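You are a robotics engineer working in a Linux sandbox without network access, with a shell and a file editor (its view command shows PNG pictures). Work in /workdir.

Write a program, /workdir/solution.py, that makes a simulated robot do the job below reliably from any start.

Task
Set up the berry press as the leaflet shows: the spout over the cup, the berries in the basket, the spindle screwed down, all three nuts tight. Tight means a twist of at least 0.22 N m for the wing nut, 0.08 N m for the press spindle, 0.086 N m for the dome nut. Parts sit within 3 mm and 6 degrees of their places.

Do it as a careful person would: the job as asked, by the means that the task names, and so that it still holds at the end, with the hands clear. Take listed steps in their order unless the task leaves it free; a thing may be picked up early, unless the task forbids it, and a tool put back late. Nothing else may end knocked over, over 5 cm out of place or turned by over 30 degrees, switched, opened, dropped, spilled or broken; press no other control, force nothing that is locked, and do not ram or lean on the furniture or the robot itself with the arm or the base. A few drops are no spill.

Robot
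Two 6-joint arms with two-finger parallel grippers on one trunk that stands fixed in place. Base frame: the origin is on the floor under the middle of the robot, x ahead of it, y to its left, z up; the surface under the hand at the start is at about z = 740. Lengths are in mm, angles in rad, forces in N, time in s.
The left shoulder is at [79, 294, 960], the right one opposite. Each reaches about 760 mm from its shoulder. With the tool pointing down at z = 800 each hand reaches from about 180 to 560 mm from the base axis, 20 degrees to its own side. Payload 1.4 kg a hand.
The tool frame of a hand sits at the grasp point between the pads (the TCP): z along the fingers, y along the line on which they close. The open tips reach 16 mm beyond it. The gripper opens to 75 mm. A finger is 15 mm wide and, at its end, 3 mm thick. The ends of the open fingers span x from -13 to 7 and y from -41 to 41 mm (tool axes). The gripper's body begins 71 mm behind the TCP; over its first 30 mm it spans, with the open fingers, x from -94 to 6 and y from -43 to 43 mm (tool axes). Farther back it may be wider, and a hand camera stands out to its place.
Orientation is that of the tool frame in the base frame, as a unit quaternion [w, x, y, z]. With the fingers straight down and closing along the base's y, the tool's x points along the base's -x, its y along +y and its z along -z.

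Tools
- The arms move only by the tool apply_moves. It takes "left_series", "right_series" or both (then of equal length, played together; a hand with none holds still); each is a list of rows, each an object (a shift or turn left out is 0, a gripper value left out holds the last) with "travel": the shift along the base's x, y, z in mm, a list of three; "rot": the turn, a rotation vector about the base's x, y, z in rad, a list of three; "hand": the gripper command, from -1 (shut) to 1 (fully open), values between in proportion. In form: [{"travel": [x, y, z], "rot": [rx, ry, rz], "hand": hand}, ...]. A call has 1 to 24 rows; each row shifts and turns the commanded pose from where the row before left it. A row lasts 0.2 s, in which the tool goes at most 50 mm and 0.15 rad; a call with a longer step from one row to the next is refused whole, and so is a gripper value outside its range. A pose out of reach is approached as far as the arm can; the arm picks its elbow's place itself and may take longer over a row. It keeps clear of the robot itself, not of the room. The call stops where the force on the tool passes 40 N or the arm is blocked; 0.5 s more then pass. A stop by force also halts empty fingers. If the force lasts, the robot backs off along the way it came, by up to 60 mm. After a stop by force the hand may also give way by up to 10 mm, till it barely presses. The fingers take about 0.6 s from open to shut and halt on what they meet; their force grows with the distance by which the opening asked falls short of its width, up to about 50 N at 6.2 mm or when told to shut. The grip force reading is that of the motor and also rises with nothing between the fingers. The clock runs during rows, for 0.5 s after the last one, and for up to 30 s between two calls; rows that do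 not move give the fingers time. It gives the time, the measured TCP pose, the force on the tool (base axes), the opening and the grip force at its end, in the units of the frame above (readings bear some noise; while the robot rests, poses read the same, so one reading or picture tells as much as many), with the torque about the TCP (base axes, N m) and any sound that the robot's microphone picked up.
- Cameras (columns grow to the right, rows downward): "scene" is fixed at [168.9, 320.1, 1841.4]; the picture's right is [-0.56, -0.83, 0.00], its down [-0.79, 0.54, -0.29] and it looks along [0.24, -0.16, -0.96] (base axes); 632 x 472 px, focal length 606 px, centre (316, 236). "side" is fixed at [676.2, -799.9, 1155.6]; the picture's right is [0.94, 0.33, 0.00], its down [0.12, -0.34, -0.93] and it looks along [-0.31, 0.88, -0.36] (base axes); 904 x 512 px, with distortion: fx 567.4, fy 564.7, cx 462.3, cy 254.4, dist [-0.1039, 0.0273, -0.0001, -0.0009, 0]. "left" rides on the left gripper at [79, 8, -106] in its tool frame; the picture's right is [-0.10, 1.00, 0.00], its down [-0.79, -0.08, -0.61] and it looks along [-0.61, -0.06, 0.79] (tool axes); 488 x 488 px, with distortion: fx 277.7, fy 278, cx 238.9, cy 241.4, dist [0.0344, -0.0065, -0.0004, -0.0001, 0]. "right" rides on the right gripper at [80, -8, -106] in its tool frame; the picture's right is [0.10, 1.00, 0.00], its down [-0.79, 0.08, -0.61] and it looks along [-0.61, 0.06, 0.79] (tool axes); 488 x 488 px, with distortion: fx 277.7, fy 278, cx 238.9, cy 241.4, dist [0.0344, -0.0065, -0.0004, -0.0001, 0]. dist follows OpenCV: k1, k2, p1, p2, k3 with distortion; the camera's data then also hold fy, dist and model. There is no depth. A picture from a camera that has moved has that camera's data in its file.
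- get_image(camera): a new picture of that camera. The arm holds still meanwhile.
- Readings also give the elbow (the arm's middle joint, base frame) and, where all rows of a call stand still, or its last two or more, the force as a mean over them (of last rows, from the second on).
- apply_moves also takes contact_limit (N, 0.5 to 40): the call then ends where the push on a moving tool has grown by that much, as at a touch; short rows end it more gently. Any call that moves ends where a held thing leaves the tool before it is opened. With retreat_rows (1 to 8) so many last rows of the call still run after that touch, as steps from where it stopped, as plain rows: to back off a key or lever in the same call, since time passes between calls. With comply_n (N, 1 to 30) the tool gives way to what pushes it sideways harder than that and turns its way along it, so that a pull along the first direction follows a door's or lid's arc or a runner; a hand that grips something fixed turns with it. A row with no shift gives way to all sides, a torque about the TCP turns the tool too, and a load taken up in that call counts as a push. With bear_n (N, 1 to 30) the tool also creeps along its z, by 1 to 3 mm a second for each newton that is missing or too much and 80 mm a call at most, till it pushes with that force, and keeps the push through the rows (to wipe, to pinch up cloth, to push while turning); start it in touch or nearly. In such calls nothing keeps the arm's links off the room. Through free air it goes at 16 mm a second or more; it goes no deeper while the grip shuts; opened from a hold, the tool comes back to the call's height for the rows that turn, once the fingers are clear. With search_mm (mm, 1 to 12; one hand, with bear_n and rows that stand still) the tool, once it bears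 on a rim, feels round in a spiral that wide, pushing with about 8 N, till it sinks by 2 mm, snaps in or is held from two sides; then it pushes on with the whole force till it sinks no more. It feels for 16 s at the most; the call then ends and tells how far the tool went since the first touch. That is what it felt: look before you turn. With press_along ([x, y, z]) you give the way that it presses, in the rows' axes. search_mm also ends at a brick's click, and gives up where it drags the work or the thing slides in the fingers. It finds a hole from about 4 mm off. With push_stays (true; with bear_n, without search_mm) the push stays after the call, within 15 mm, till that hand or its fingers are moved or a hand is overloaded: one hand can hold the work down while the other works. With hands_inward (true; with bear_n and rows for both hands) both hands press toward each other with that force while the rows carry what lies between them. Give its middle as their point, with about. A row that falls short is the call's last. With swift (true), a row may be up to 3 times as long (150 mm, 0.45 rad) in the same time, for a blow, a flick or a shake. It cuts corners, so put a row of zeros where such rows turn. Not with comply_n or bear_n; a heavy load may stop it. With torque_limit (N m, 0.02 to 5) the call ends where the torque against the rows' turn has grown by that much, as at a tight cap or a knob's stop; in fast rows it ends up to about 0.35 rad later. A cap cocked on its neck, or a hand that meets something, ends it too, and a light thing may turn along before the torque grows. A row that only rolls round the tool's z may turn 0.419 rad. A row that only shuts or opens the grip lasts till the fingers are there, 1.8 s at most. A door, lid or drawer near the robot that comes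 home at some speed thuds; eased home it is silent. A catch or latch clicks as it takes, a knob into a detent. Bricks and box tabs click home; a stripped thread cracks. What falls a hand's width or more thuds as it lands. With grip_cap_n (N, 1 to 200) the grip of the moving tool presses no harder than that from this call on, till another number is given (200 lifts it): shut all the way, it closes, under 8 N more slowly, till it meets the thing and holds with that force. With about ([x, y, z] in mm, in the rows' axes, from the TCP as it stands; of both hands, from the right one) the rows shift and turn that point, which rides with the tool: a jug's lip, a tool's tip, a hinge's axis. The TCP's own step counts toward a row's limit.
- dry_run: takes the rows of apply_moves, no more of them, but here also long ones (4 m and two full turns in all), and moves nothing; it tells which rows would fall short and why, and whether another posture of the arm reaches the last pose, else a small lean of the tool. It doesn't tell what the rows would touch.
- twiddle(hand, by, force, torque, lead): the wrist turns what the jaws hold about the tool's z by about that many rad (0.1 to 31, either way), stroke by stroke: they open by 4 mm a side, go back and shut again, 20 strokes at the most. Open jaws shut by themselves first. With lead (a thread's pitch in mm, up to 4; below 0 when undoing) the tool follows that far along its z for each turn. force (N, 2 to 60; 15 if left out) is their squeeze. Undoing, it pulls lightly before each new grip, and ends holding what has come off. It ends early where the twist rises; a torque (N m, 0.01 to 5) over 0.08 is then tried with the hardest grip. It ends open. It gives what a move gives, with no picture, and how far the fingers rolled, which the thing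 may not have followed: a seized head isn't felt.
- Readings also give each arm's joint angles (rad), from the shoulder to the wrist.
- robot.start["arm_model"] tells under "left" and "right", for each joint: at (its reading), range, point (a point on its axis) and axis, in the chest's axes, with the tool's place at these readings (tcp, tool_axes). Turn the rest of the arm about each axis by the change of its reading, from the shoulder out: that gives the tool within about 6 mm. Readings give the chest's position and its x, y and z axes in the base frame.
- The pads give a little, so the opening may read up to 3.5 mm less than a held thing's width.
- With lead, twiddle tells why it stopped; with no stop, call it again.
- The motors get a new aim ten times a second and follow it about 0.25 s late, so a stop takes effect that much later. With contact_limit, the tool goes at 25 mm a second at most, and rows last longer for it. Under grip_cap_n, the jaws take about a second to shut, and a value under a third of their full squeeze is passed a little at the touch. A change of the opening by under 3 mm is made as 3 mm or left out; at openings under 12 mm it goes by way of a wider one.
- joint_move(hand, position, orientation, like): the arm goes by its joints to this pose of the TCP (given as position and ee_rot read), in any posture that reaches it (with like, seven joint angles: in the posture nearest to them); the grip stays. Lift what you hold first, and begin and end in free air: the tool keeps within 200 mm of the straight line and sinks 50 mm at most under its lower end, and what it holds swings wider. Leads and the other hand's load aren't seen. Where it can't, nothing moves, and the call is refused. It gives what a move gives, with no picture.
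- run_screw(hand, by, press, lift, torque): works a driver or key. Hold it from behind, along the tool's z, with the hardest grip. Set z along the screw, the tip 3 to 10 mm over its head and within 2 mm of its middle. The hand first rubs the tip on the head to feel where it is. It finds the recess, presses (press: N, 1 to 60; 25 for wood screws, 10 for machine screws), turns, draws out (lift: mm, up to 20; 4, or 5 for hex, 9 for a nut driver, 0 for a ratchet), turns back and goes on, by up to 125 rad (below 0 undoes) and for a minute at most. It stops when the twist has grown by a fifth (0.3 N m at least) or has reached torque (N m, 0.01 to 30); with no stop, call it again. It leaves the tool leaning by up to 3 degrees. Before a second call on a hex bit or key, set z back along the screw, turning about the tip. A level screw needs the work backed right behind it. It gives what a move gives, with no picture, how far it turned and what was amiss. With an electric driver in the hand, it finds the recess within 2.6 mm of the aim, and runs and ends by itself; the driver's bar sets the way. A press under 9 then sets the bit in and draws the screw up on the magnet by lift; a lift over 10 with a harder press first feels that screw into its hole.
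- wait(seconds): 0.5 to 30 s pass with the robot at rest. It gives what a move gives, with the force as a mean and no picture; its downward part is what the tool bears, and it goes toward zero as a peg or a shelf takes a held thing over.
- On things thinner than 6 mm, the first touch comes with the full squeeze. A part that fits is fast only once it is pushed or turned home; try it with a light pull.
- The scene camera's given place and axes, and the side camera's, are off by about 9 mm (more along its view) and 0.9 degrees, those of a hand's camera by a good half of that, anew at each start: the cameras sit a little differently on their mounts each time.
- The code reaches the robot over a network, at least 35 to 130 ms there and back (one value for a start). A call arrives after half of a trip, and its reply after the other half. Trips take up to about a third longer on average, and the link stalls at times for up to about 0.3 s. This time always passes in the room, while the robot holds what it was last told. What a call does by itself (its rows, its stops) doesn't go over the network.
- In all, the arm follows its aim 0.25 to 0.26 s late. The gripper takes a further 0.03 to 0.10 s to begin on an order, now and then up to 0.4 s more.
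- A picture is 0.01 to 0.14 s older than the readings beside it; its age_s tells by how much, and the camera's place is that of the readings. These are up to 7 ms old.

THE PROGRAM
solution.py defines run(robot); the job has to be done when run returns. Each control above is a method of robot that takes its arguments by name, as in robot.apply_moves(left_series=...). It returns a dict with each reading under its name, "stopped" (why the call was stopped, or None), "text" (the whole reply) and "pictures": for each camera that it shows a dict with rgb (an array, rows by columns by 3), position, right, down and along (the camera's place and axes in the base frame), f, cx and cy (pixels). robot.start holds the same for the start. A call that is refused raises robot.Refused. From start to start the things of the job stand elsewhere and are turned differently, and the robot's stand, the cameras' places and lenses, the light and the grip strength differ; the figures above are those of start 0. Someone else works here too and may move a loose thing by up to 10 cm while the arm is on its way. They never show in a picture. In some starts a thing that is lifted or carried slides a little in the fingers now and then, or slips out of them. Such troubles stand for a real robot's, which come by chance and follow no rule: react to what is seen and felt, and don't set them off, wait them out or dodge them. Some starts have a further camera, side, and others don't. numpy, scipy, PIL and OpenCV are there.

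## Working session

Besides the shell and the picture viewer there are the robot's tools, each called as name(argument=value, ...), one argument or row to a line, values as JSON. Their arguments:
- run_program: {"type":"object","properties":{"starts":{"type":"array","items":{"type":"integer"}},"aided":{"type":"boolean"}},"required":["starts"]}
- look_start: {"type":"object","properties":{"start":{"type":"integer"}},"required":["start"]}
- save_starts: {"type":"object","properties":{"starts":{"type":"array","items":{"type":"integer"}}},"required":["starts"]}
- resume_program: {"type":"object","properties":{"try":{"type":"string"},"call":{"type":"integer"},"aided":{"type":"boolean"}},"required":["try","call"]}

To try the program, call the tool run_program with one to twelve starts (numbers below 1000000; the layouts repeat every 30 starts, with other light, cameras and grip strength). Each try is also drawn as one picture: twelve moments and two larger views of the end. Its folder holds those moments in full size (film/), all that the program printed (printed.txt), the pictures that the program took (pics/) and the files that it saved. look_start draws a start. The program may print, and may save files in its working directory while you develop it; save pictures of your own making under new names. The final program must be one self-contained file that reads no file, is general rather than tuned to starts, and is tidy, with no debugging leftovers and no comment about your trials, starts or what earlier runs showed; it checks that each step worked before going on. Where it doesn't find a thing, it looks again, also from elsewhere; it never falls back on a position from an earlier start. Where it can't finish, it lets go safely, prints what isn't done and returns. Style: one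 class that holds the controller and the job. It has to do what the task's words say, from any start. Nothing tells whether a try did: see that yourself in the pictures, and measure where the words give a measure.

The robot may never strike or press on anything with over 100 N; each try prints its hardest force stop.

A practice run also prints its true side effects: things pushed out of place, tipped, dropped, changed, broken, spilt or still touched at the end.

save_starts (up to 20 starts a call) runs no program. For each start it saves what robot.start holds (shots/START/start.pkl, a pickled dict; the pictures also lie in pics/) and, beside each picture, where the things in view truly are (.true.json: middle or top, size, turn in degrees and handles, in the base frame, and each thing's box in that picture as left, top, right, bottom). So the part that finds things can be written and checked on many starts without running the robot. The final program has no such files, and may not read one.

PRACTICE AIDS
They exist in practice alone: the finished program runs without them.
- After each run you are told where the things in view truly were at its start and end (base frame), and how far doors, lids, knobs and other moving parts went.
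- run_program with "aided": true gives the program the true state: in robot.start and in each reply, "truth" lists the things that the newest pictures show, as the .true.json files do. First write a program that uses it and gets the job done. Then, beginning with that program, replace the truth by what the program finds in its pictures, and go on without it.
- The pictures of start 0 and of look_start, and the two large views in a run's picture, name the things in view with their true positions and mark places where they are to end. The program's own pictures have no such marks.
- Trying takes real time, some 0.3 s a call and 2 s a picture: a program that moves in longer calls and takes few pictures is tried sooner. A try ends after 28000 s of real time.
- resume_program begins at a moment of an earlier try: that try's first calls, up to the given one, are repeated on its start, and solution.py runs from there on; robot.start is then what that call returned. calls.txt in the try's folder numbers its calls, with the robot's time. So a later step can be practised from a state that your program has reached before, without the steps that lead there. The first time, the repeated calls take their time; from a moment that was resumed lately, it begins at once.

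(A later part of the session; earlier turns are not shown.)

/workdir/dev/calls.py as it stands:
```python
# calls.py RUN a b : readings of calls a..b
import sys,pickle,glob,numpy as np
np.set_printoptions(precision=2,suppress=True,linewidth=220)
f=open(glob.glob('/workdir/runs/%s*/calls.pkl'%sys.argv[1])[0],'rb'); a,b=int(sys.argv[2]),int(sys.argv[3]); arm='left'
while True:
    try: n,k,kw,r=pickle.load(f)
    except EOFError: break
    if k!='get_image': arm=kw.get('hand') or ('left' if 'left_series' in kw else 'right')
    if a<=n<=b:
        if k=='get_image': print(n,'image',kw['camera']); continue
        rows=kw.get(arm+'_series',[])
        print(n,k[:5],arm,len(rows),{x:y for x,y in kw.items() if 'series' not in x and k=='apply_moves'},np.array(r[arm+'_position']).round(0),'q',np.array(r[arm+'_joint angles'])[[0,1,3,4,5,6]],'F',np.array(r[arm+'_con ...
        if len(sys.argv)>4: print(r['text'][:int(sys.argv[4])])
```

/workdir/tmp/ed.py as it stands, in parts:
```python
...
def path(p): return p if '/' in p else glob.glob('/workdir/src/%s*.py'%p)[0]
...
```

```bash
cd /workdir && python3 tmp/t118.py; python3 tmp/t116.py | tail -30; ls runs | tail -30; cat tmp/cl.py
```

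```text
-166 048_start87  15  gap 45.2 held [-3.4 -2.1] shift [0.8 0.5] hand [ 0.  -0.2] dyaw 0.0 drop 39.0 tilt 1
-166 050_start117  15  gap 45.1 held [-2.2 -0.2] shift [0.6 2.8] hand [ 0.2 -0.1] dyaw -1.0 drop 39.0 tilt 1
-156 049_start104  25  gap 46.3 held [-3.4  1.1] shift [3.5 2.1] hand [-0.1 -0.1] dyaw 10.0 drop 39.0 tilt 1
-154 052_start134  25  gap 46.2 held [-3.4  1.1] shift [-0.4 -2.2] hand [ 1.6 -0. ] dyaw -8.0 drop 38.0 tilt 1
-142 048_start84  35  gap 47.1 held [-1.7 -1. ] shift [0. 0.] hand [-0.1  0. ] dyaw 0.0 drop 36.0 tilt 1
-142 052_start144  35  gap 47.1 held [-3.6  0.3] shift [0.4 1.4] hand [-0.2  0.7] dyaw 3.0 drop 37.0 tilt 1
-139 049_start102  42  gap 47.3 held [-2.6  1.2] shift [0. 0.] hand [-0.4  1.5] dyaw 0.0 drop 37.0 tilt 1
-139 049_start108  15  gap 47.4 held [-1.  -0.2] shift [-0.   4.1] hand [-0.   0.4] dyaw 0.0 drop 39.0 tilt 1
-139 050_start114  35  gap 47.4 held [0. 0.] shift [2.6 3.7] hand [1.7 0. ] dyaw 2.0 drop 41.0 tilt 1
-137 049_start109  15  gap 47.2 held [-1.4  0.3] shift [1.1 1.9] hand [-0.1  0.1] dyaw 0.0 drop 37.0 tilt 1
-136 049_start110  25  gap 47.2 held [-1.4  1.4] shift [-1.4 -0. ] hand [-1.5 -0.9] dyaw 0.0 drop 38.0 tilt 1
-132 048_start86  15  gap 46.5 held [-1.  1.] shift [-1. -0.] hand [-0.1  0.2] dyaw 0.0 drop 38.0 tilt 0
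-132 052_start126  25  gap 46.9 held [-2.5 -1.6] shift [0.3 1.4] hand [-0.7 -0.9] dyaw -1.0 drop 41.0 tilt 1
-129 050_start116  15  gap 46.3 held [-1.  -0.2] shift [1.  0.2] hand [-0.   0.1] dyaw 0.0 drop 41.0 tilt 1
-128 050_start120  15  gap 46.5 held [-0.9 -0.5] shift [-1.3  0.4] hand [ 0.2 -0.4] dyaw -1.0 drop 39.0 tilt 1
-128 052_start128  15  gap 46.0 held [0. 0.] shift [-1.  3.] hand [-0.2 -0.8] dyaw 0.0 drop 39.0 tilt 1
-121 048_start85  15  gap 45.5 held [-1.  -0.2] shift [-1.  -0.2] hand [ 0.4 -0.1] dyaw 0.0 drop 38.0 tilt 1
-121 048_start99  15  gap 45.0 held [-0.2 -1.4] shift [-0.7  4.4] hand [-0.1  0.2] dyaw 1.0 drop 36.0 tilt 1
-121 052_start145  15  gap 45.7 held [-1.5 -1.7] shift [0. 0.] hand [-0.1 -0.3] dyaw 0.0 drop 37.0 tilt 1
-120 052_start129  15  gap 45.5 held [ 1.4 -0.3] shift [-1.5  3.9] hand [-1.1 -0.2] dyaw -1.0 drop 39.0 tilt 1
-116 049_start112  42  gap 45.4 held [-1.4 -0.3] shift [-1.1  1.9] hand [ 0.2 -0.2] dyaw 2.0 drop 37.0 tilt 1
-115 048_start97  15  gap 45.1 held [-1.4  0.3] shift [-0.5  0.8] hand [-0.7  0.2] dyaw 0.0 drop 38.0 tilt 1
-115 052_start127  15  gap 45.0 held [-1.4  0.3] shift [-0.5  0.8] hand [0.2 0.4] dyaw 0.0 drop 37.0 tilt 1
-114 049_start113  15  gap 45.1 held [-1.7 -1. ] shift [-0.5  0.9] hand [ 0.1 -0.1] dyaw -1.0 drop 41.0 tilt 1
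-113 049_start106  15  gap 45.1 held [-3. -1.] shift [0. 0.] hand [-0.2  0.5] dyaw 0.0 drop 39.0 tilt 0
-109 052_start132  15  gap 44.8 held [-1.2 -0.8] shift [-0.8  1.2] hand [-0.2 -0.1] dyaw 0.0 drop 38.0 tilt 1
-106 049_start105  25  gap 45.2 held [-2.8  0.6] shift [-0.5  0.8] hand [-0.3 -0.1] dyaw 1.0 drop 42.0 tilt 1
-103 050_start122  15  gap 46.4 held [-2.7 -1.3] shift [1.4 4. ] hand [0.1 0.3] dyaw 1.0 drop 40.0 tilt 1
-99 049_start111  25  gap 46.4 held [-3.6 -2. ] shift [1.  0.3] hand [-0.1 -0.4] dyaw -1.0 drop 42.0 tilt 1
-98 048_start91  15  gap 47.3 held [-3.3 -1.4] shift [ 1.8 -1.4] hand [-0.   0.4] dyaw 3.0 drop 44.0 tilt 1
-93 048_start95  15  gap 47.3 held [-2.2 -0.1] shift [0. 0.] hand [-0.1  0.2] dyaw 0.0 drop 37.0 tilt 1
-93 050_start125  15  gap 47.2 held [-2.2 -0.1] shift [-0.5  0.9] hand [-0.2  0.7] dyaw -1.0 drop 38.0 tilt 1
-89 050_start124  25  gap 47.2 held [-1.8 -0.8] shift [0. 0.] hand [-0.1 -0.4] dyaw 0.0 drop 41.0 tilt 0
-86 050_start123  15  gap 47.3 held [-1.4  0.3] shift [0. 0.] hand [-0.1 -0.6] dyaw -1.0 drop 37.0 tilt 1
-85 049_start103  25  gap 47.3 held [-2.7  0.7] shift [-0.5  0.9] hand [-0.2 -0.2] dyaw -1.0 drop 36.0 tilt 1
-85 052_start133  25  gap 47.4 held [-1.2 -1.9] shift [-2.1  3.4] hand [ 0.1 -0.7] dyaw 0.0 drop 38.0 tilt 0
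-71 048_start88  15  gap 45.5 held [-2.3 -2. ] shift [-0.7  0.8] hand [-0.5 -0.3] dyaw 0.0 drop 37.0 tilt 1
-70 050_start118  15  gap 44.8 held [ 1.2 -2.9] shift [-1.4  0.1] hand [-0.3 -0.3] dyaw 1.0 drop 41.0 tilt 3
-63 049_start107  25  gap 45.1 held [-1.1 -2. ] shift [0. 0.] hand [ 1.4 -0.3] dyaw 0.0 drop 36.0 tilt 1
-57 048_start89  15  gap 45.2 held [-2.2  0.6] shift [0. 0.] hand [0.1 0.2] dyaw 0.0 drop 39.0 tilt 1
-57 050_start119  15  gap 45.3 held [-3.2  0.2] shift [1.  0.3] hand [0.3 0.2] dyaw 2.0 drop 36.0 tilt 1
-55 050_start121  15  gap 45.2 held [-3.3 -1.4] shift [1.2 0.8] hand [ 0.  -0.5] dyaw 0.0 drop 41.0 tilt 0
-50 048_start101  35  gap 45.6 held [-2.2 -0.2] shift [-1.9  1.2] hand [-0.9  0.6] dyaw 0.0 drop 38.0 tilt 1
-33 052_start131  42  gap 45.8 held [-3.2  0.1] shift [-0.3  1. ] hand [1.1 0.4] dyaw 1.0 drop 36.0 tilt 1
127 048_start100  15  gap 45.7 held [-3.1 -0.6] shift [0.3 2. ] hand [-0.   0.4] dyaw 2.0 drop 42.0 tilt 1
139 052_start130  15  gap 45.6 held [-1.1 -0.9] shift [-0.1 -2. ] hand [0.4 0.2] dyaw -3.0 drop 39.0 tilt 1
049_start106 l  15 15  off [-3.  1.] ahead -3.0 aside -0.9 end 4.0 yaw -150.0 tilt 0 [48.0, 47.0, 42.0] basket moved [0. 0.] seen ['-0.63', '-0.64', '40.02']
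049_start107 l  25 25  off [-3. -1.] ahead -1.9 aside -2.5 end 3.2 yaw -97.0 tilt 0 [48.0, 47.0, 42.0] basket moved [0. 0.] seen ['-0.25', '-2.2', '37.81']
049_start108 l  15 15  off [0. 4.] ahead -1.4 aside 3.7 end 3.2 yaw -153.0 tilt 0 [48.0, 47.0, 42.0] basket moved [0. 0.] seen ['0.16', '-0.23', '40.09']
049_start109 l  15 15  off [1. 2.] ahead -0.2 aside 2.2 end 2.2 yaw -169.0 tilt 0 [48.0, 47.0, 42.0] basket moved [0. 0.] seen ['-0.17', '0.38', '39.04']
049_start110 l  25 25  off [-1.  3.] ahead -2.4 aside 2.0 end 2.8 yaw 179.0 tilt 0 [48.0, 47.0, 42.0] basket moved [0. 0.] seen ['0.54', '1.02', '39.85']
049_start111 l  25 25  off [-3. -1.] ahead -2.6 aside -1.8 end 2.0 yaw -115.0 tilt 0 [48.0, 47.0, 42.0] basket moved [0. 0.] seen ['1.54', '-2.17', '42.16']
049_start112 l  42 42  off [0. 3.] ahead -2.4 aside 1.7 end 3.0 yaw -171.0 tilt 0 [48.0, 47.0, 42.0] basket moved [0. 0.] seen ['-0.55', '-0.01', '39.59']
049_start113 l  15 15  off [-2.  1.] ahead -2.2 aside 0.0 end 2.2 yaw -146.0 tilt 0 [48.0, 47.0, 42.0] basket moved [0. 0.] seen ['0.37', '-1.99', '41.56']
050_start114 l  35 35  off [3. 2.] ahead 1.9 aside 3.1 end 3.6 yaw -166.0 tilt 0 [48.0, 47.0, 42.0] basket moved [ 1. -1.] seen ['1.67', '-1.33', '41.84']
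050_start116 l  15 15  off [0. 0.] ahead 0.0 aside 0.0 end 1.4 yaw -143.0 tilt 0 [48.0, 47.0, 42.0] basket moved [0. 0.] seen ['0.1', '-0.39', '42.02']
050_start117 l  15 15  off [0. 3.] ahead -1.6 aside 2.5 end 3.2 yaw 161.0 tilt 0 [48.0, 47.0, 42.0] basket moved [0. 0.] seen ['0.5', '-0.02', '39.48']
050_start118 l  15 15  off [-2. -1.] ahead -1.1 aside -2.0 end 2.2 yaw -110.0 tilt 0 [48.0, 47.0, 42.0] basket moved [ 0. -1.] seen ['-0.66', '-2.23', '43.47']
050_start119 l  15 15  off [-1.  2.] ahead -1.6 aside 1.5 end 1.4 yaw -70.0 tilt 0 [48.0, 47.0, 42.0] basket moved [-1. -1.] seen ['-1.47', '0.8', '37.1']
050_start120 l  15 15  off [-2.  1.] ahead -2.2 aside 0.1 end 2.0 yaw -156.0 tilt 0 [48.0, 47.0, 42.0] basket moved [0. 0.] seen ['0.39', '-1.26', '40.2']
050_start121 l  15 15  off [-2. -1.] ahead -2.1 aside -0.7 end 3.2 yaw -44.0 tilt 0 [48.0, 47.0, 42.0] basket moved [0. 0.] seen ['2.59', '-1.54', '40.07']
050_start122 l  15 15  off [0. 3.] ahead -1.5 aside 2.6 end 3.0 yaw -128.0 tilt 0 [48.0, 47.0, 42.0] basket moved [0. 0.] seen ['0.54', '-2.55', '40.03']
050_start123 l  15 15  off [-1.  1.] ahead -1.4 aside 0.2 end 2.2 yaw -121.0 tilt 0 [48.0, 47.0, 42.0] basket moved [0. 0.] seen ['-0.67', '-0.08', '38.33']
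050_start124 l  25 25  off [-2.  0.] ahead -1.8 aside -0.9 end 2.2 yaw -112.0 tilt 0 [48.0, 47.0, 42.0] basket moved [0. 0.] seen ['-0.91', '-0.78', '43.53']
050_start125 l  15 15  off [-2.  2.] ahead -2.7 aside 0.9 end 3.6 yaw -123.0 tilt 0 [48.0, 47.0, 42.0] basket moved [0. 0.] seen ['-0.92', '0.09', '39.04']
052_start126 l  25 25  off [-2.  1.] ahead -2.2 aside 0.0 end 3.2 yaw -166.0 tilt 0 [48.0, 47.0, 42.0] basket moved [0. 0.] seen ['-0.35', '-1.65', '42.16']
052_start127 l  15 15  off [-1.  2.] ahead -1.8 aside 1.3 end 2.2 yaw -147.0 tilt 0 [48.0, 47.0, 42.0] basket moved [0. 0.] seen ['0.29', '-0.02', '38.45']
052_start128 l  15 15  off [1. 3.] ahead -0.8 aside 3.1 end 3.2 yaw -165.0 tilt 0 [48.0, 47.0, 42.0] basket moved [0. 0.] seen ['0.7', '-0.28', '41.37']
052_start129 l  15 15  off [2. 3.] ahead 0.2 aside 3.6 end 2.2 yaw -156.0 tilt 0 [48.0, 47.0, 42.0] basket moved [0. 0.] seen ['1.12', '-0.8', '41.06']
052_start130 r  15 15  off [-2. -1.] ahead -2.0 aside -0.9 end 2.2 yaw 140.0 tilt 0 [48.0, 47.0, 42.0] basket moved [ 1. -1.] seen ['-0.53', '-0.55', '40.88']
052_start131 l  42 42  off [-3.  2.] ahead -3.6 aside -0.2 end 3.0 yaw -49.0 tilt 0 [48.0, 47.0, 42.0] basket moved [0. 0.] seen ['-0.85', '0.37', '38.19']
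052_start132 l  15 15  off [-2.  0.] ahead -2.0 aside 0.2 end 2.2 yaw -98.0 tilt 0 [48.0, 47.0, 42.0] basket moved [0. 0.] seen ['0.39', '-0.84', '39.68']
052_start133 l  25 25  off [-3.  3.] ahead -4.1 aside 1.1 end 3.6 yaw -116.0 tilt 0 [48.0, 47.0, 42.0] basket moved [1. 0.] seen ['-1.57', '-2.07', '40.71']
052_start134 l  25 25  off [-3.  0.] ahead -2.8 aside -1.0 end 4.1 yaw -179.0 tilt 0 [48.0, 47.0, 42.0] basket moved [-1.  0.] seen ['0.71', '0.63', '38.66']
052_start144 l  35 35  off [-2.  2.] ahead -2.6 aside 1.0 end 3.2 yaw -168.0 tilt 0 [48.0, 47.0, 42.0] basket moved [0. 1.] seen ['0.06', '-0.23', '39.26']
052_start145 l  15 15  off [-2. -1.] ahead -1.6 aside -1.6 end 1.4 yaw -143.0 tilt 0 [48.0, 47.0, 42.0] basket moved [0. 0.] seen ['-0.8', '-0.77', '38.4']
057_start180
057_start181
057_start182
057_start183
057_start184
057_start185
057_start186
057_start187
057_start188
057_start189
057_start190
058_start185
059_start191
059_start192
059_start193
059_start194
059_start195
059_start196
059_start197
059_start198
059_start199
059_start200
059_start201
059_start202
060_start129
061_start129
062_start129
063_start129
064_start129
065_start129
import pickle
def calls(run):
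    out=[]
    with open('/workdir/runs/%s/calls.pkl'%run,'rb') as f:
        while True:
            try: out.append(pickle.load(f))
            except EOFError: break
    return out

def picfile(d,n):
    import glob,os
    g=[c[0] for c in calls(d.split('/')[-1]) if c[1]=='get_image']
    p=sorted([x for x in glob.glob(d+'/pics/*.png') if not os.path.basename(x).startswith('000')],key=lambda x:int(os.path.basename(x).split('_')[0]))
    return p[g.index(n)+len(p)-len(g)]
```

```bash
cd /workdir && cat dev/pics.py; cat dev/t_b.py | head -40; cat src/p4*
```

```text
# pics.py RUN:call ... [sc=] [cols=] [crop=] -> tmp/a.jpg ; ov overlay if 'o' prefix
import sys,cv2,numpy as np,glob
exec(open('/workdir/tmp/cl.py').read())
import os; os.system("rm -f /workdir/tmp/a.jpg")
a=sys.argv[1:]; o=dict(x.split('=') for x in a if '=' in x); a=[x for x in a if '=' not in x]
cols=int(o.get('cols',3)); size=int(o.get('size',488)); ims=[]
for t in a:
    run,n=t.split(':'); d=glob.glob('/workdir/runs/%s*'%run)[0]
    im=cv2.imread(d+'/ov/%04d.jpg'%int(n[1:])) if n[0]=='o' else cv2.imread(picfile(d,int(n)))
    if 'crop' in o:
        y0,y1,x0,x1=eval(o['crop']); h,w=im.shape[:2]; im=im[int(y0*h):int(y1*h),int(x0*w):int(x1*w)]
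    k=size/max(im.shape[:2]); im=cv2.resize(im,None,fx=k,fy=k,interpolation=cv2.INTER_AREA if k<1 else cv2.INTER_CUBIC)
    c=np.zeros((size,size,3),np.uint8); c[:im.shape[0],:im.shape[1]]=im[:size,:size]
    cv2.putText(c,t,(5,20),0,0.6,(255,255,255),2); ims.append(c)
while len(ims)%cols: ims.append(np.zeros_like(ims[0]))
cv2.imwrite('/workdir/tmp/a.jpg',np.vstack([np.hstack(ims[i:i+cols]) for i in range(0,len(ims),cols)]),[1,88])

def run(robot):
    robot = Counting(robot); j = BerryPress.__new__(BerryPress)
    st = pickle.load(open('/workdir/shots/22/start.pkl','rb')); robot.start = dict(robot.start, pictures=st['pictures']); j.__init__(robot)
    d = pickle.load(open('/workdir/runs/041_start22/survey.pkl','rb'))
    for k,s in d['spots'].items(): j.parts[k].spot=s
    j.right.errors = np.array([-1.68,-0.29,0.35,3.48,-0.9,4.1,0.57,0.05,0.08,-0.34])*DEG
    j.right.mount = nudged(j.right.mount, np.array([5.35,2.74,-0.78,0,0,0]))
    send = j.send
    def s2(arm, commands, gaps=None, **o):
        print(np.array(commands)); r = send(arm, commands, gaps, **o); print('->', arm.q, robot.t, j.reply['text'][:900]); return r
    j.send = s2
    try: j.look_at(j.pose_of(j.parts['wing 1'])[:3,3],200)
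    except Exception: print(traceback.format_exc())


# ---------------------------------------------------------------- an arm

JOINT_LOW = np.array([-2.58, -1.53, 0.38, -1.535, 0.4, -2.059])
JOINT_HIGH = np.array([3.01, 2.05, 2.9, 1.535, 2.74, 2.059])
WRIST_TO_TCP = np.array([-44.0, 0.0, -166.3])
UPPER_ARM, FOREARM = 264.0, np.array([245.0, 0.0, 60.0])
STIFFNESS = np.array([80.0, 80.0, 80.0, 10.0, 10.0, 10.0]) * 1000
FRICTION = np.array([4.2, 6.5, 7.5, 6.8, 7, 6.2]) / 1000
PLAY = np.array([0.1, 0.1, 0.15, 0.2, 0.2, 0.2]) * DEG
ERROR_MEAN = np.array([0, 0, 0, 0, 0, 0, 0.6, 0, 0, 0]) * DEG
ERROR_SPREAD = np.array([1.5, 1.0, 1.0, 1.8, 2.5, 3.0, 0.4, 0.4, 0.4, 0.3]) * DEG
BODY = np.array([(-44, 0, -125, 37), (-44, 0, -166, 38), (50, 0, -118, 10), (20, 0, -122, 10),
                 *[(x, y, z, 10) for x, z in ((87, -114), (72, -119)) for y in (-12, 12)],
                 *[(x, y, -86, 15) for x in (-80, -56, -32, -8) for y in (-29, 0, 29)]], float)
FINGER_BALLS = np.array([(x, r - 0.3, z, r)
                         for z, r in ((13, 2.4), (7, 2.7), (0, 3.2), (-8, 4), (-17, 5), (-28, 7.5), (-42, 10.5), (-60, 13))
                         for x in np.linspace(7 - r, 1.4 * r - 3.5 - 0.95 * (14.5 - z), 2 if z > 10 else 4)]
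                        + [(-52, 9, -47, 9), *[(x, y, z, 8) for x, z in ((-1, -61), (-72, -58), (-87, -61)) for y in (8, 22)]])


def straightness(q):
    """How far the elbow is into the last of its range, where the arm is hard to control and its readings stray."""
    return np.maximum(0.8 - q[..., 2], 0)


def hand_balls(gap):
    """Balls (x, y, z, r) in the tool frame that cover the gripper, its camera and its fingers."""
    finger = FINGER_BALLS + (0, gap / 2, 0, 0)
    return np.vstack([BODY, finger, finger * (1, -1, 1, 1)])


def moved_balls(T, balls):
    return np.column_stack([apply(T, balls[:, :3]), balls[:, 3]])


class Arm:
    """What is known of one arm: its kinematics, the errors of its readings, its camera and its load.

    A "reading" is a set of joint angles as the motors count them; a pose is where the tool truly is.
    """

    def __init__(self, name, slot):
        self.name, self.slot = name, slot
        s = self.side = 1 if name == "left" else -1
        self.base = np.array([60.0, 300.0 * s, 960.0])
        axes = [(-0.0975 * s, 0.9952, 0), (-0.7869, -0.0771 * s, -0.6123), (-0.6094, -0.0597 * s, 0.7906)]
        self.mount = pose(rot_nearest(np.transpose(axes)), (79.6, 7.9 * s, -106.5))
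        self.errors = ERROR_MEAN.copy()
        self.views = self.lookouts()
        self.q = self.command = self.picture = None
        self.bias = pose()
        self.gap, self.calls, self.tried = 75.0, 0, []
        self.load = self.load_pose = self.load_guess = self.grip = None

    def chain(self, q):
        """The tool's pose by the readings, and balls that cover the arm."""
        R = rot_z(-self.side * q[0])
        shoulder = self.base + 20 * R[:, 0]
        elbow = shoulder + R @ rot_y(q[1])[:, 2] * UPPER_ARM
        wrist = elbow + R @ rot_y(q[1] + q[2] - PI / 2) @ FOREARM
        R = R @ rot_y(q[1] + q[2] + q[3] - PI)
        knuckle = wrist - 74 * R[:, 2]
        centres = [*np.linspace(shoulder, elbow, 6)[2:], *np.linspace(elbow, wrist, 6)[1:], knuckle + 45 * R[:, 0]]
        R = R @ rot_x(self.side * (q[4] - PI / 2)) @ rot_z(self.side * q[5])
        return pose(R @ DOWN, knuckle + R @ WRIST_TO_TCP), np.column_stack([centres, np.full(10, 42.0)])

    def forward(self, q):
        return self.chain(q)[0]

    def inverse(self, T):
        """The readings for one or many tool poses. Out of reach, the elbow's lies beyond its limit."""
        R = T[..., :3, :3] * (-1, 1, -1)
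        x, y, z = np.moveaxis(T[..., :3, 3] - R @ WRIST_TO_TCP - self.base, -1, 0)
        heading = np.arctan2(y, x)
        c, s = np.cos(heading)[..., None], np.sin(heading)[..., None]
        ahead, aside = c * R[..., 0, :] + s * R[..., 1, :], c * R[..., 1, :] - s * R[..., 0, :]
        pitch = np.arctan2(ahead[..., 2], R[..., 2, 2])
        swing, roll = np.arcsin(np.clip(-aside[..., 2], -1, 1)), np.arctan2(aside[..., 0], aside[..., 1])
        r, z, length = np.hypot(x, y) - 20 + 74 * np.sin(pitch), z + 74 * np.cos(pitch), norm(FOREARM)
        bend = np.arccos(np.clip((r * r + z * z - UPPER_ARM ** 2 - length ** 2) / (2 * UPPER_ARM * length), -1, 1))
        q2 = np.arctan2(r, z) - np.arctan2(length * np.sin(bend), UPPER_ARM + length * np.cos(bend))
        q3 = bend + np.arctan2(FOREARM[2], FOREARM[0])
        side = self.side
        return np.stack([-side * heading, q2, q3, pitch - q2 - q3 + PI, PI / 2 + side * swing, side * roll], -1)

    @staticmethod
    def levers(q):
        """How much gravity bends each of the four middle joints."""
        elbow, hand = np.sin(q[..., 1] + q[..., 2] - 0.24), np.sin(q[..., 1] + q[..., 2] + q[..., 3])
        return np.stack([0.65 * np.sin(q[..., 1]) + 0.45 * elbow + 0.15 * hand, elbow + 0.35 * hand, hand,
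                         np.cos(q[..., 4])], -1)

    def friction(self, q):
        """How far each moving joint trails its command."""
        return FRICTION + (0, 0.008 * abs(self.levers(q)[0]), 0, 0, 0, 0)

    def error(self, q):
        """True minus read joint angles: fixed offsets, and sag."""
        error = np.zeros_like(q) + self.errors[:6]
        error[..., 1:5] += self.errors[6:] * self.levers(q)
        return error

    def tool(self, q=None):
        q = self.q if q is None else q
        return self.forward(q + self.error(q))

    def solve(self, T):
        """The readings at which the tool truly has the pose T."""
        q = self.inverse(T)
        return q - self.error(q - self.error(q))

    def slack(self, T):
        """How far the joint nearest to its limit is from it, with the tool at T. A straight elbow counts double."""
        q = self.solve(T)
        slack = np.minimum((q - JOINT_LOW) * (1, 1, 0.5, 1, 1, 1), JOINT_HIGH - q).min(-1)
        return np.where(self.inverse(T)[..., 2] < 0.3, -1, slack)

    def wariness(self, tools):
        """A cost for each of the tool's poses that grows with its likeness to holds that came to nothing."""
        cost = 0
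        for T in self.tried:
            cost += 3 * np.exp(-(((tools - T)[..., :3, :] / (0.5, 0.5, 0.5, 50)) ** 2).sum((-1, -2)))
        return cost

    def lookouts(self):
        """A coarse grid of the tool's poses from which its camera may look at the table."""
        poses = np.array([pose(aim((bearing + turn) * DEG, lean * DEG), self.base + rot_z(bearing * DEG) @ (reach, 0, z))
                          for bearing in np.arange(-60, 91, 15) * self.side for reach in range(190, 560, 60) for z in (-120, -50, 25, 90)
                          for lean in (-25, -10, 5, 20, 35) for turn in (-40, 0, 40)])
        return poses[(self.slack(poses) > 0.15) & (self.solve(poses)[:, 1] > -0.6)]

    def view(self, tool):
        """The camera's newest picture, as if taken with the tool at this pose."""
        view = View(self.picture, tool @ self.mount)
        view.blockers.append((finger_solids(self.gap, 1.2) + [RAIL], tool))
        return view

    def bearing(self, p):
        return np.arctan2(p[1] - self.base[1], p[0] - self.base[0])

    def distance(self, p):
        return np.hypot(p[0] - self.base[0], p[1] - self.base[1])

    def jacobian(self, q, point=None):
        """Shift and turn, for each joint, of the tool or of a point that rides with it."""
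        T = self.forward(q)
        J = np.stack([offset(self.forward(q + 1e-5 * e), T) * 1e5 for e in np.eye(6)], 1)
        if point is not None:
            J[:3] += np.cross(J[3:].T, point - T[:3, 3]).T
        return J

    def push(self, q, force):
        """How far the commands have to lead the joints for the tool to push with this force and bear its load."""
        torques = self.jacobian(q)[:3].T @ force if np.any(force) else 0
        if self.load:
            torques += self.jacobian(q, apply(self.forward(q) @ self.load_pose, self.load.centre))[2] * self.load.weight
        return torques / STIFFNESS
```

```bash
cd /workdir && for r in 060 061 062 063 064 065; do echo == $r; ls runs/${r}_start129; cat runs/${r}_start129/printed.txt | head -20; tail -5 runs/${r}_start129/calls.txt | cut -c1-250; done; ls -t tmp | head -20
```

```text
== 060
calls.txt
film
film.png
pics
printed.txt
solution.py
held [ 1. -1. 36.] -155.0 1
cap 200 56.3 251.8 None
after [ 1.  3. -3.] -156.0 0
108 250.5 s apply_moves
109 250.5 s get_image
110 250.7 s get_image
111 251.8 s apply_moves
112 251.9 s get_image
== 061
calls.txt
film
film.png
pics
printed.txt
solution.py
held [ 1. -1. 36.] -155.0 1
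cap 5 56.3 251.8 None
after [ 0.  3. -3.] -156.0 0
108 250.5 s apply_moves
109 250.5 s get_image
110 250.7 s get_image
111 251.8 s apply_moves
112 251.9 s get_image
== 062
calls.txt
film
film.png
pics
printed.txt
solution.py
held [ 1. -1. 36.] -155.0 1
4.6 45.5 None
eased [-2.  1. 34.] -155.0 1
cap 1.5 56.3 252.7 None
after [-1.  3. -3.] -155.0 0
110 250.7 s get_image
111 251.6 s apply_moves
112 251.7 s get_image
113 252.7 s apply_moves
114 252.8 s get_image
== 063
calls.txt
film
film.png
pics
printed.txt
solution.py
held [ 1. -1. 36.] -155.0 1
add 3.2 48.3 [477.6, 55.6, 885.1] None
after [ 2.  2. -3.] -157.0 0
add 6 51.4 [477.6, 55.6, 885.1] None
after [ 2.  2. -3.] -157.0 0
add 10 55.3 [477.6, 55.6, 885.1] None
after [ 2.  2. -3.] -157.0 0
112 252.5 s get_image
113 253.8 s apply_moves
114 253.8 s get_image
115 254.6 s apply_moves
116 254.7 s get_image
== 064
calls.txt
film
film.png
pics
printed.txt
solution.py
held [ 1. -1. 36.] -155.0 1
add 25 70.3 [477.6, 55.6, 885.1] None
after [ 2.  2. -3.] -157.0 0
108 250.5 s apply_moves
109 250.5 s get_image
110 250.7 s get_image
111 252.1 s apply_moves
112 252.1 s get_image
== 065
calls.txt
film
film.png
pics
printed.txt
solution.py
held [ 1. -1. 36.] -155.0 1
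add 10 55.3 [477.6, 55.7, 885.1] None
after [ 2.  1. -3.] -156.0 0
108 250.5 s apply_moves
109 250.5 s get_image
110 250.7 s get_image
111 252.5 s apply_moves
112 252.6 s get_image
a.jpg
t118.py
t117.py
t116.py
t115.py
solution_final_a.py
final.py
src_ctx18b
t114_1.txt
t114.py
solution_057.py
src_ctx18a
t113.py
t112.py
lay.png
src_ctx17b
o1.txt
o2.txt
e1.py
t111.py
```

```bash
cd /workdir && cat runs/065_start129/solution.py; cat runs/062_start129/solution.py; python3 dev/calls.py 052_start129 100 116 400 | cut -c1-600; grep -n "PLAN berries" -A45 runs/052_start129/out.txt | cut -c1-200 | head -70
```

```text
import os, pickle, glob, numpy as np
exec(open('/workdir/tmp/cl.py').read())
K={133:('052',127),129:('052',109),122:('050',152),108:('049',112),128:('052',121),99:('048',112)}
def run(robot):
    st=int(os.getcwd().split('start')[-1]); r,k=K[st]
    n=len(glob.glob('/workdir/runs/06*_start%d'%st)+glob.glob('/workdir/runs/07*_start%d'%st))
    kw={c[0]:c for c in calls('%s_start%d'%(r,st))}[k+1][2]
    def show(tag):
        t={t['name']:t for t in robot.get_image(camera='left')['truth']}
        b,K_=t['muslin berry parcel'],t['perforated press basket']
        print(tag,np.subtract(b['centre'],K_['centre']),b['yaw'],b['tilt'])
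    show('held'); gap=robot.start['left_finger_gap']
    for add in [[3.2,6,10],[25],[10]][(n-1)%3]:
        x=robot.apply_moves(left_series=[{'hand':(gap+add)/37.5-1}],grip_cap_n=5)
        print('add',add,x['left_finger_gap'],x['left_position'],x['stopped']); show('after')
import os, pickle, glob, numpy as np
exec(open('/workdir/tmp/cl.py').read())
K={133:('052',127),129:('052',109),122:('050',152),108:('049',112),128:('052',121),99:('048',112)}
def run(robot):
    st=int(os.getcwd().split('start')[-1]); r,k=K[st]
    n=len(glob.glob('/workdir/runs/06*_start%d'%st)+glob.glob('/workdir/runs/07*_start%d'%st))
    kw={c[0]:c for c in calls('%s_start%d'%(r,st))}[k+1][2]
    def show(tag):
        t={t['name']:t for t in robot.get_image(camera='left')['truth']}
        b,K_=t['muslin berry parcel'],t['perforated press basket']
        print(tag,np.subtract(b['centre'],K_['centre']),b['yaw'],b['tilt'])
    show('held')
    cap=[200,5,1.5][(n-1)%3]
    if cap<5:
        x=robot.apply_moves(left_series=kw['left_series'][:1]+[{}],grip_cap_n=cap); print(x['left_grasp_force'],x['left_finger_gap'],x['stopped']); show('eased')
        x=robot.apply_moves(left_series=kw['left_series'][1:],grip_cap_n=cap)
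    else:
        x=robot.apply_moves(left_series=kw['left_series'],grip_cap_n=cap)
    print('cap',cap,x['left_finger_gap'],x['time_s'],x['stopped']); show('after')
100 image left
101 apply left 9 {} [502. 504. 778.] q [-0.43  0.96  1.21  0.73  1.61  0.13] F [-1. -1.  2.] gap 69.6 
time_s: 237.5
left_position: [502.0, 503.8, 778.0]
left_ee_rot: [0.116, -0.275, 0.954, 0.036]
left_contact_force: [-0.8, -1.1, 1.7]
left_moment: [-0.02, 0.05, -0.01]
left_finger_gap: 69.6
left_grasp_force: 0.0
left_joint angles: [-0.431, 0.96, 0.0, 1.213, 0.728, 1.607, 0.126]
left_elbow: [275.1, 399.0, 1111.0]
right_position: [208.8, -463.1, 994.2]
right_ee_rot: [0.06, 0.452, 0.89, -0.006]
right_c
102 apply left 2 {'grip_cap_n': 5} [502. 505. 778.] q [-0.43  0.96  1.22  0.72  1.6   0.13] F [3. 1. 1.] gap 45.5 
time_s: 240.5
left_position: [502.1, 504.7, 777.8]
left_ee_rot: [0.117, -0.276, 0.953, 0.035]
left_contact_force: [2.6, 0.7, 0.9]
left_moment: [-0.03, 0.03, -0.02]
left_finger_gap: 45.5
left_grasp_force: 3.8
left_joint angles: [-0.433, 0.958, 0.0, 1.218, 0.723, 1.604, 0.126]
left_elbow: [274.0, 399.1, 1111.9]
right_position: [208.8, -463.1, 994.2]
right_ee_rot: [0.06, 0.452, 0.89, -0.006]
right_co
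103 apply left 4 {} [501. 504. 797.] q [-0.43  0.93  1.18  0.79  1.6   0.13] F [-1. -1. -2.] gap 45.5 
time_s: 241.9
left_position: [500.6, 504.1, 797.3]
left_ee_rot: [0.111, -0.276, 0.954, 0.034]
left_contact_force: [-1.1, -0.8, -1.9]
left_moment: [0.01, -0.02, 0.01]
left_finger_gap: 45.5
left_grasp_force: 4.2
left_joint angles: [-0.433, 0.934, 0.0, 1.182, 0.794, 1.604, 0.126]
left_elbow: [271.0, 398.0, 1116.9]
right_position: [208.8, -463.1, 994.2]
right_ee_rot: [0.06, 0.452, 0.89, -0.006]
right_
104 apply left 20 {'swift': True} [477.  54. 911.] q [ 0.53  0.85  0.88  1.17  1.54 -0.07] F [ 5. -2.  1.] gap 45.5 
time_s: 246.7
left_position: [476.8, 53.8, 911.3]
left_ee_rot: [0.114, 0.298, 0.947, -0.039]
left_contact_force: [5.1, -2.4, 0.7]
left_moment: [0.01, 0.02, 0.01]
left_finger_gap: 45.5
left_grasp_force: 4.1
left_joint angles: [0.532, 0.846, 0.0, 0.883, 1.171, 1.545, -0.075]
left_elbow: [247.9, 190.0, 1135.0]
right_position: [208.8, -463.1, 994.3]
right_ee_rot: [0.06, 0.452, 0.89, -0.006]
right_cont
105 image left
106 image left
107 apply left 7 {} [477.  56. 897.] q [ 0.53  0.84  0.95  1.11  1.55 -0.07] F [ 4. -3.  0.] gap 45.5 
time_s: 249.3
left_position: [477.3, 55.5, 897.0]
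left_ee_rot: [0.115, 0.297, 0.947, -0.036]
left_contact_force: [4.2, -3.4, 0.1]
left_moment: [0.02, 0.05, 0.0]
left_finger_gap: 45.5
left_grasp_force: 4.1
left_joint angles: [0.531, 0.841, 0.0, 0.949, 1.11, 1.552, -0.075]
left_elbow: [247.0, 190.1, 1136.0]
right_position: [208.7, -463.1, 994.3]
right_ee_rot: [0.06, 0.452, 0.89, -0.006]
right_contac
108 apply left 3 {} [478.  55. 886.] q [ 0.53  0.84  1.    1.06  1.55 -0.07] F [ 3. -2. -0.] gap 45.5 
time_s: 250.5
left_position: [477.7, 55.4, 885.5]
left_ee_rot: [0.116, 0.296, 0.947, -0.037]
left_contact_force: [3.4, -2.2, -0.1]
left_moment: [0.03, 0.05, -0.02]
left_finger_gap: 45.5
left_grasp_force: 4.2
left_joint angles: [0.531, 0.841, 0.0, 0.998, 1.059, 1.552, -0.075]
left_elbow: [247.0, 190.1, 1136.0]
right_position: [208.7, -463.1, 994.3]
right_ee_rot: [0.06, 0.452, 0.89, -0.006]
right_co
109 image left
110 apply left 2 {'grip_cap_n': 200} [477.  56. 884.] q [ 0.53  0.84  1.    1.06  1.55 -0.07] F [-1.  1. -1.] gap 56.3 
time_s: 252.0
left_position: [476.7, 55.9, 884.4]
left_ee_rot: [0.114, 0.297, 0.947, -0.037]
left_contact_force: [-1.2, 0.9, -0.7]
left_moment: [-0.01, -0.02, -0.03]
left_finger_gap: 56.3
left_grasp_force: 0.0
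left_joint angles: [0.531, 0.841, 0.0, 0.998, 1.063, 1.552, -0.075]
left_elbow: [247.0, 190.1, 1136.0]
right_position: [208.7, -463.1, 994.3]
right_ee_rot: [0.06, 0.452, 0.89, -0.006]
right_
111 apply left 5 {} [476.  57. 921.] q [ 0.53  0.85  0.84  1.22  1.55 -0.07] F [-4.  3. -1.] gap 56.3 
time_s: 253.6
left_position: [476.1, 57.0, 921.0]
left_ee_rot: [0.111, 0.296, 0.948, -0.036]
left_contact_force: [-3.8, 2.8, -1.3]
left_moment: [-0.03, -0.03, 0.0]
left_finger_gap: 56.3
left_grasp_force: 0.1
left_joint angles: [0.529, 0.852, 0.0, 0.836, 1.222, 1.552, -0.075]
left_elbow: [249.0, 190.0, 1134.0]
right_position: [208.7, -463.1, 994.3]
right_ee_rot: [0.06, 0.452, 0.89, -0.006]
right_co
112 image left
113 apply left 23 {'swift': True} [192. 464. 995.] q [-0.89 -0.12  1.87  1.33  1.59  0.03] F [2. 2. 1.] gap 56.3 
time_s: 259.7
left_position: [192.1, 464.1, 995.1]
left_ee_rot: [0.025, -0.441, 0.897, 0.021]
left_contact_force: [2.2, 1.7, 0.8]
left_moment: [0.03, -0.03, 0.03]
left_finger_gap: 56.3
left_grasp_force: 0.0
left_joint angles: [-0.885, -0.122, 0.0, 1.871, 1.33, 1.588, 0.028]
left_elbow: [52.0, 291.0, 1222.0]
right_position: [208.7, -463.0, 994.3]
right_ee_rot: [0.06, 0.452, 0.89, -0.006]
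right_cont
114 joint left 0 {} [192. 465. 995.] q [-0.89 -0.12  1.87  1.33  1.59  0.03] F [1. 0. 0.] gap 56.3 
time_s: 260.5
left_position: [191.6, 464.6, 995.1]
left_ee_rot: [0.025, -0.442, 0.896, 0.021]
left_contact_force: [1.1, 0.2, 0.5]
left_moment: [0.02, 0.02, 0.04]
left_finger_gap: 56.3
left_grasp_force: 0.1
left_joint angles: [-0.888, -0.122, 0.0, 1.871, 1.33, 1.588, 0.028]
left_elbow: [52.0, 291.0, 1222.0]
right_position: [208.7, -463.0, 994.3]
right_ee_rot: [0.06, 0.453, 0.89, -0.006]
right_conta
115 apply right 24 {'swift': True} [713. -95. 888.] q [0.29 1.1  0.81 0.23 1.56 0.09] F [4. 2. 1.] gap 38.1 
time_s: 266.7
left_position: [191.4, 464.4, 995.0]
left_ee_rot: [0.024, -0.442, 0.896, 0.021]
left_contact_force: [1.3, 1.7, 0.9]
left_moment: [0.03, 0.0, 0.06]
left_finger_gap: 56.3
left_grasp_force: 0.0
left_joint angles: [-0.89, -0.122, 0.0, 1.871, 1.33, 1.588, 0.028]
left_elbow: [52.0, 291.0, 1222.0]
right_position: [713.0, -95.3, 887.7]
right_ee_rot: [0.469, -0.094, 0.873, 0.096]
right_contac
116 apply right 5 {'swift': True} [712. -64. 818.] q [0.35 1.31 0.63 0.27 1.6  0.12] F [-6. -2.  1.] gap 38.1 
time_s: 268.3
left_position: [191.4, 464.3, 994.9]
left_ee_rot: [0.024, -0.442, 0.896, 0.021]
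left_contact_force: [0.9, 0.5, 1.1]
left_moment: [0.06, -0.02, 0.02]
left_finger_gap: 56.3
left_grasp_force: 0.1
left_joint angles: [-0.888, -0.122, 0.0, 1.873, 1.33, 1.588, 0.028]
left_elbow: [52.0, 291.0, 1222.0]
right_position: [711.5, -64.3, 817.9]
right_ee_rot: [0.442, -0.096, 0.887, 0.091]
right_con
183:PLAN berries left last lean 15 15 [ 0.53  0.84  1.    1.06  1.55 -0.08] 229.1
184-   pinpoint [(5.6, array([0.03, 0.37, 0.  ])), (3.5, array([-1.72,  0.3 ,  0.  ]))]
185-   see 0100 berries share 0.49 chi 0.5 [-2.84 -0.27 -0.81 -0.04  0.12 -0.02] 
186-   land [ 0.43 -0.26  1.44]
187-   at grasp [-0.43  0.26 -1.44  0.01  0.15  0.15]
188-   gap 45.5 [-0.32  1.16 -1.63 -0.08 -0.    0.27] [2.6 0.7 0.9]
189-   vantage 244 244 [0. 0. 0.]
190-   see 0105 frame share 0.72 chi 3.0 [-0.36 -0.13  0.52 -0.32  0.   -0.15] 
191-   see 0106 frame share 0.72 chi 2.8 [-0.31 -0.13  0.53 -0.31  0.01 -0.14] 
192-   see 0106 basket share 0.63 chi 0.0 [-0.42 -0.16  0.18 -0.12 -0.18  0.  ] 
193-   see 0106 berries share 0.60 chi 0.0 [ 0.55 -0.74  0.11 -0.29 -0.03  0.  ] ERR [ 1.5  -0.76  0.79] tilt 1
194-   see 0106 berries share 0.62 chi 0.0 [ 0.39 -0.69 -0.75 -0.87  0.24 -0.  ] ERR [ 1.44 -0.5   1.12] tilt 1
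195-   line up [-0.71  1.02  2.2   0.06 -0.32  0.01]
196-   work in 0 0 [ 1.18  0.73 52.51] [ 1.54  0.65 41.02  0.05  0.04  0.25] entry 58 [ 3.4 -2.2 -0.1]
197-   see 0109 frame share 0.71 chi 4.4 [ 0.31  0.65  0.56 -0.34  0.02  0.04] 
198-   see 0109 basket share 0.65 chi 0.0 [-0.01  0.05  0.28 -0.12 -0.01 -0.  ] 
199-   see 0109 berries share 0.70 chi 0.0 [ 0.78 -0.91  0.2   0.27 -0.13 -0.  ] ERR [ 1.01 -0.14  1.04] tilt 1
200-   see 0109 berries share 0.71 chi 0.0 [-0.09 -0.19  0.15  0.47 -0.29 -0.  ] ERR [ 1.04 -0.22  0.98] tilt 1
201-   seen [ 1.12 -0.8  41.06  0.67 -0.07  0.07]
202-   see 0112 frame share 0.72 chi 5.3 [-0.15  1.35 -0.17 -0.28  0.16  0.12] 
203-   colour 216 [0.44 0.45]
204-   SEAT berries [  0.     0.     0.     0.     0.   120.12]
205-CHECKPOINT berries_done call 112 t 253.6
206-cpu 83
207-   relay 1 2 21.845782515812523
208-PLAN plate right last lean 52 52 [ 0.63  0.56  1.77 -0.12  1.31 -0.12] 253.6
209-   pinpoint [(4.0, array([1.05, 9.33, 0.  ])), (2.0, array([0.98, 9.29, 0.  ]))]
210-   see 0118 plate share 0.56 chi 0.3 [ 0.02  0.01 -1.6   0.5   0.03 -0.02] 
211-   touch [ 0.92  0.36 -0.67]
212-   at grasp [ 2.31  0.52 -0.12  0.07 -0.79 -0.07]
213-   gap 20.6 [ 3.14  0.54  0.54  0.21 -1.03 -0.03] [0.1 1.  0.7]
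214-   vantage 227 227 [0. 0. 0.]
215-   see 0127 frame share 0.68 chi 15.0 [-3.47  5.89  0.7   0.77  0.28  0.43] 
216-   see 0128 frame share 0.69 chi 7.8 [-2.26  3.8   0.47  0.56  0.21  0.3 ] 
217-   see 0128 basket share 0.67 chi 0.0 [ 0.04  0.75  0.44 -0.17  0.14  0.  ] 
218-   see 0128 plate share 0.54 chi 0.0 [-0.15 -0.06  0.16  0.18  0.15 -0.  ] ERR [1.08 0.6  1.01] tilt 1
219-   see 0128 plate share 0.54 chi 0.0 [-0.69 -0.68  0.15  0.25  0.14  0.  ] ERR [1.25 0.93 0.99] tilt 1
220-   line up [-0.22  3.91  1.33  0.72  0.03 -0.24]
221-   sink 1.6677583594466796 [2.8 1.3 2.3]
222-   work in 0 0 [-0.43  0.26 10.08] [ 0.35 -0.82  1.67 -0.93  0.48  0.12] entry 16.5 [2.8 1.3 2.3]
223-   see 0133 frame share 0.73 chi 5.2 [-2.48  2.   -0.04  0.38  0.36  0.32] 
224-   see 0133 basket share 0.59 chi 0.0 [-0.16 -1.13  0.29 -0.09  0.08  0.  ] 
225-   see 0133 plate share 0.65 chi 0.0 [-0.11 -0.13  0.27 -0.18  0.02  0.  ] ERR [0.59 1.15 0.97] tilt 1
226-   see 0133 plate share 0.73 chi 0.0 [-0.01 -0.01  0.2  -0.05  0.09  0.  ] ERR [4.14 5.84 2.14] tilt 1
227-   seen [ 0.87  1.02  2.16 -1.22  0.18  0.06]
228-   see 0136 frame share 0.60 chi 3.3 [-1.58  2.18  0.12  0.36  0.19  0.13] 
```

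```bash
cd /workdir && cat > tmp/scr.py <<'EOF'
import os, pickle, glob, numpy as np
def run(robot):
    st=int(os.getcwd().split('start')[-1])
    n=int(os.path.basename(os.getcwd())[:3])-66
    def show(tag):
        t={t['name']:t for t in robot.get_image(camera='left')['truth']}
        b,K_=t['muslin berry parcel'],t['perforated press basket']
        print(tag,np.subtract(b['centre'],K_['centre']),b['yaw'],b['tilt'],b['size'], K_['centre'])
    show('held'); gap=robot.start['left_finger_gap']
    mv=[(-4,-5,0),(0,0,-4),(0,0,9),(5,-4,0)][n%4]
    x=robot.apply_moves(left_series=[{'travel':list(mv)},{},{}]); print(mv,x['left_position'],x['left_finger_gap']); show('moved')
    x=robot.apply_moves(left_series=[{'hand':(gap+10)/37.5-1}],grip_cap_n=5)
    print(x['left_finger_gap'],x['left_position'],x['stopped']); show('after')
EOF
cp tmp/scr.py solution.py
```

```text
(no output)
```

resume_program(
  try="052_start129",
  call=109,
  aided=true,
)

```text
start 129: the program ran to its end; ended at 254 s after 5 calls; force stops 0; side effects: none; picture: runs/066_start129/film.png
truly, at the start (base frame, mm): berry press frame middle [485.0, 87.0, 830.0], turned 174.0 degrees; enamel juice cup middle [349.0, 381.0, 757.0], turned -53.0 degrees; spouted juice pan middle [499.0, 321.0, 750.0], turned 27.0 degrees; grooved drain disc middle [315.0, 181.0, 745.0], turned -18.0 degrees; perforated press basket middle [347.0, 484.0, 774.0], turned -12.0 degrees; muslin berry parcel middle [505.0, 504.0, 761.0], turned -88.0 degrees; pressing plate middle [717.0, -59.0, 756.0], turned -99.0 degrees; press yoke middle [588.0, -315.0, 750.0], turned 59.0 degrees; cross handle middle [460.0, -289.0, 745.0], turned -5.0 degrees; wing nut middle [350.0, -60.0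, 750.0], turned -79.0 degrees; wing nut middle [354.0, -251.0, 750.0], turned 165.0 degrees; press spindle middle [400.0, -99.0, 751.0], turned 159.0 degrees; dome nut middle [350.0, -169.0, 750.0], turned -107.0 degrees; spindle holder middle [495.0, -110.0, 753.0], turned -90.0 degrees
truly, at the end (base frame, mm): berry press frame middle [485.0, 87.0, 830.0], turned 174.0 degrees; enamel juice cup middle [489.0, 146.0, 769.0], turned -103.0 degrees; spouted juice pan middle [482.0, 70.0, 802.0], turned 176.0 degrees; perforated press basket middle [479.0, 53.0, 830.0], turned -48.0 degrees; muslin berry parcel middle [477.0, 54.0, 827.0], turned -156.0 degrees; pressing plate middle [717.0, -59.0, 756.0], turned -99.0 degrees; press yoke middle [588.0, -315.0, 750.0], turned 59.0 degrees; cross handle middle [460.0, -289.0, 745.0], turned -5.0 degrees; wing nut middle [350.0, -60.0, 750.0], turned -79.0 degrees; wing nut middle [354.0, -251.0, 750.0], turned 165.0 degrees; press spindle middle [400.0, -99.0, 751.0], turned 159.0 degrees; dome nut middle [350.0, -169.0, 750.0], turned -107.0 degrees; spindle holder middle [495.0, -110.0, 753.0], turned -90.0 degrees; leaflet middle [735.0, 215.0, 873.0], turned -92.0 degrees
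held [ 1. -1. 36.] -155.0 1 [48.0, 47.0, 42.0] [479.0, 54.0, 830.0]
(-4, -5, 0) [474.3, 52.7, 882.7] 45.5
moved [-2. -2. 33.] -155.0 1 [48.0, 47.0, 42.0] [479.0, 54.0, 830.0]
55.3 [475.4, 53.8, 882.9] None
after [-2.  1. -3.] -156.0 0 [48.0, 47.0, 42.0] [479.0, 53.0, 830.0]
```

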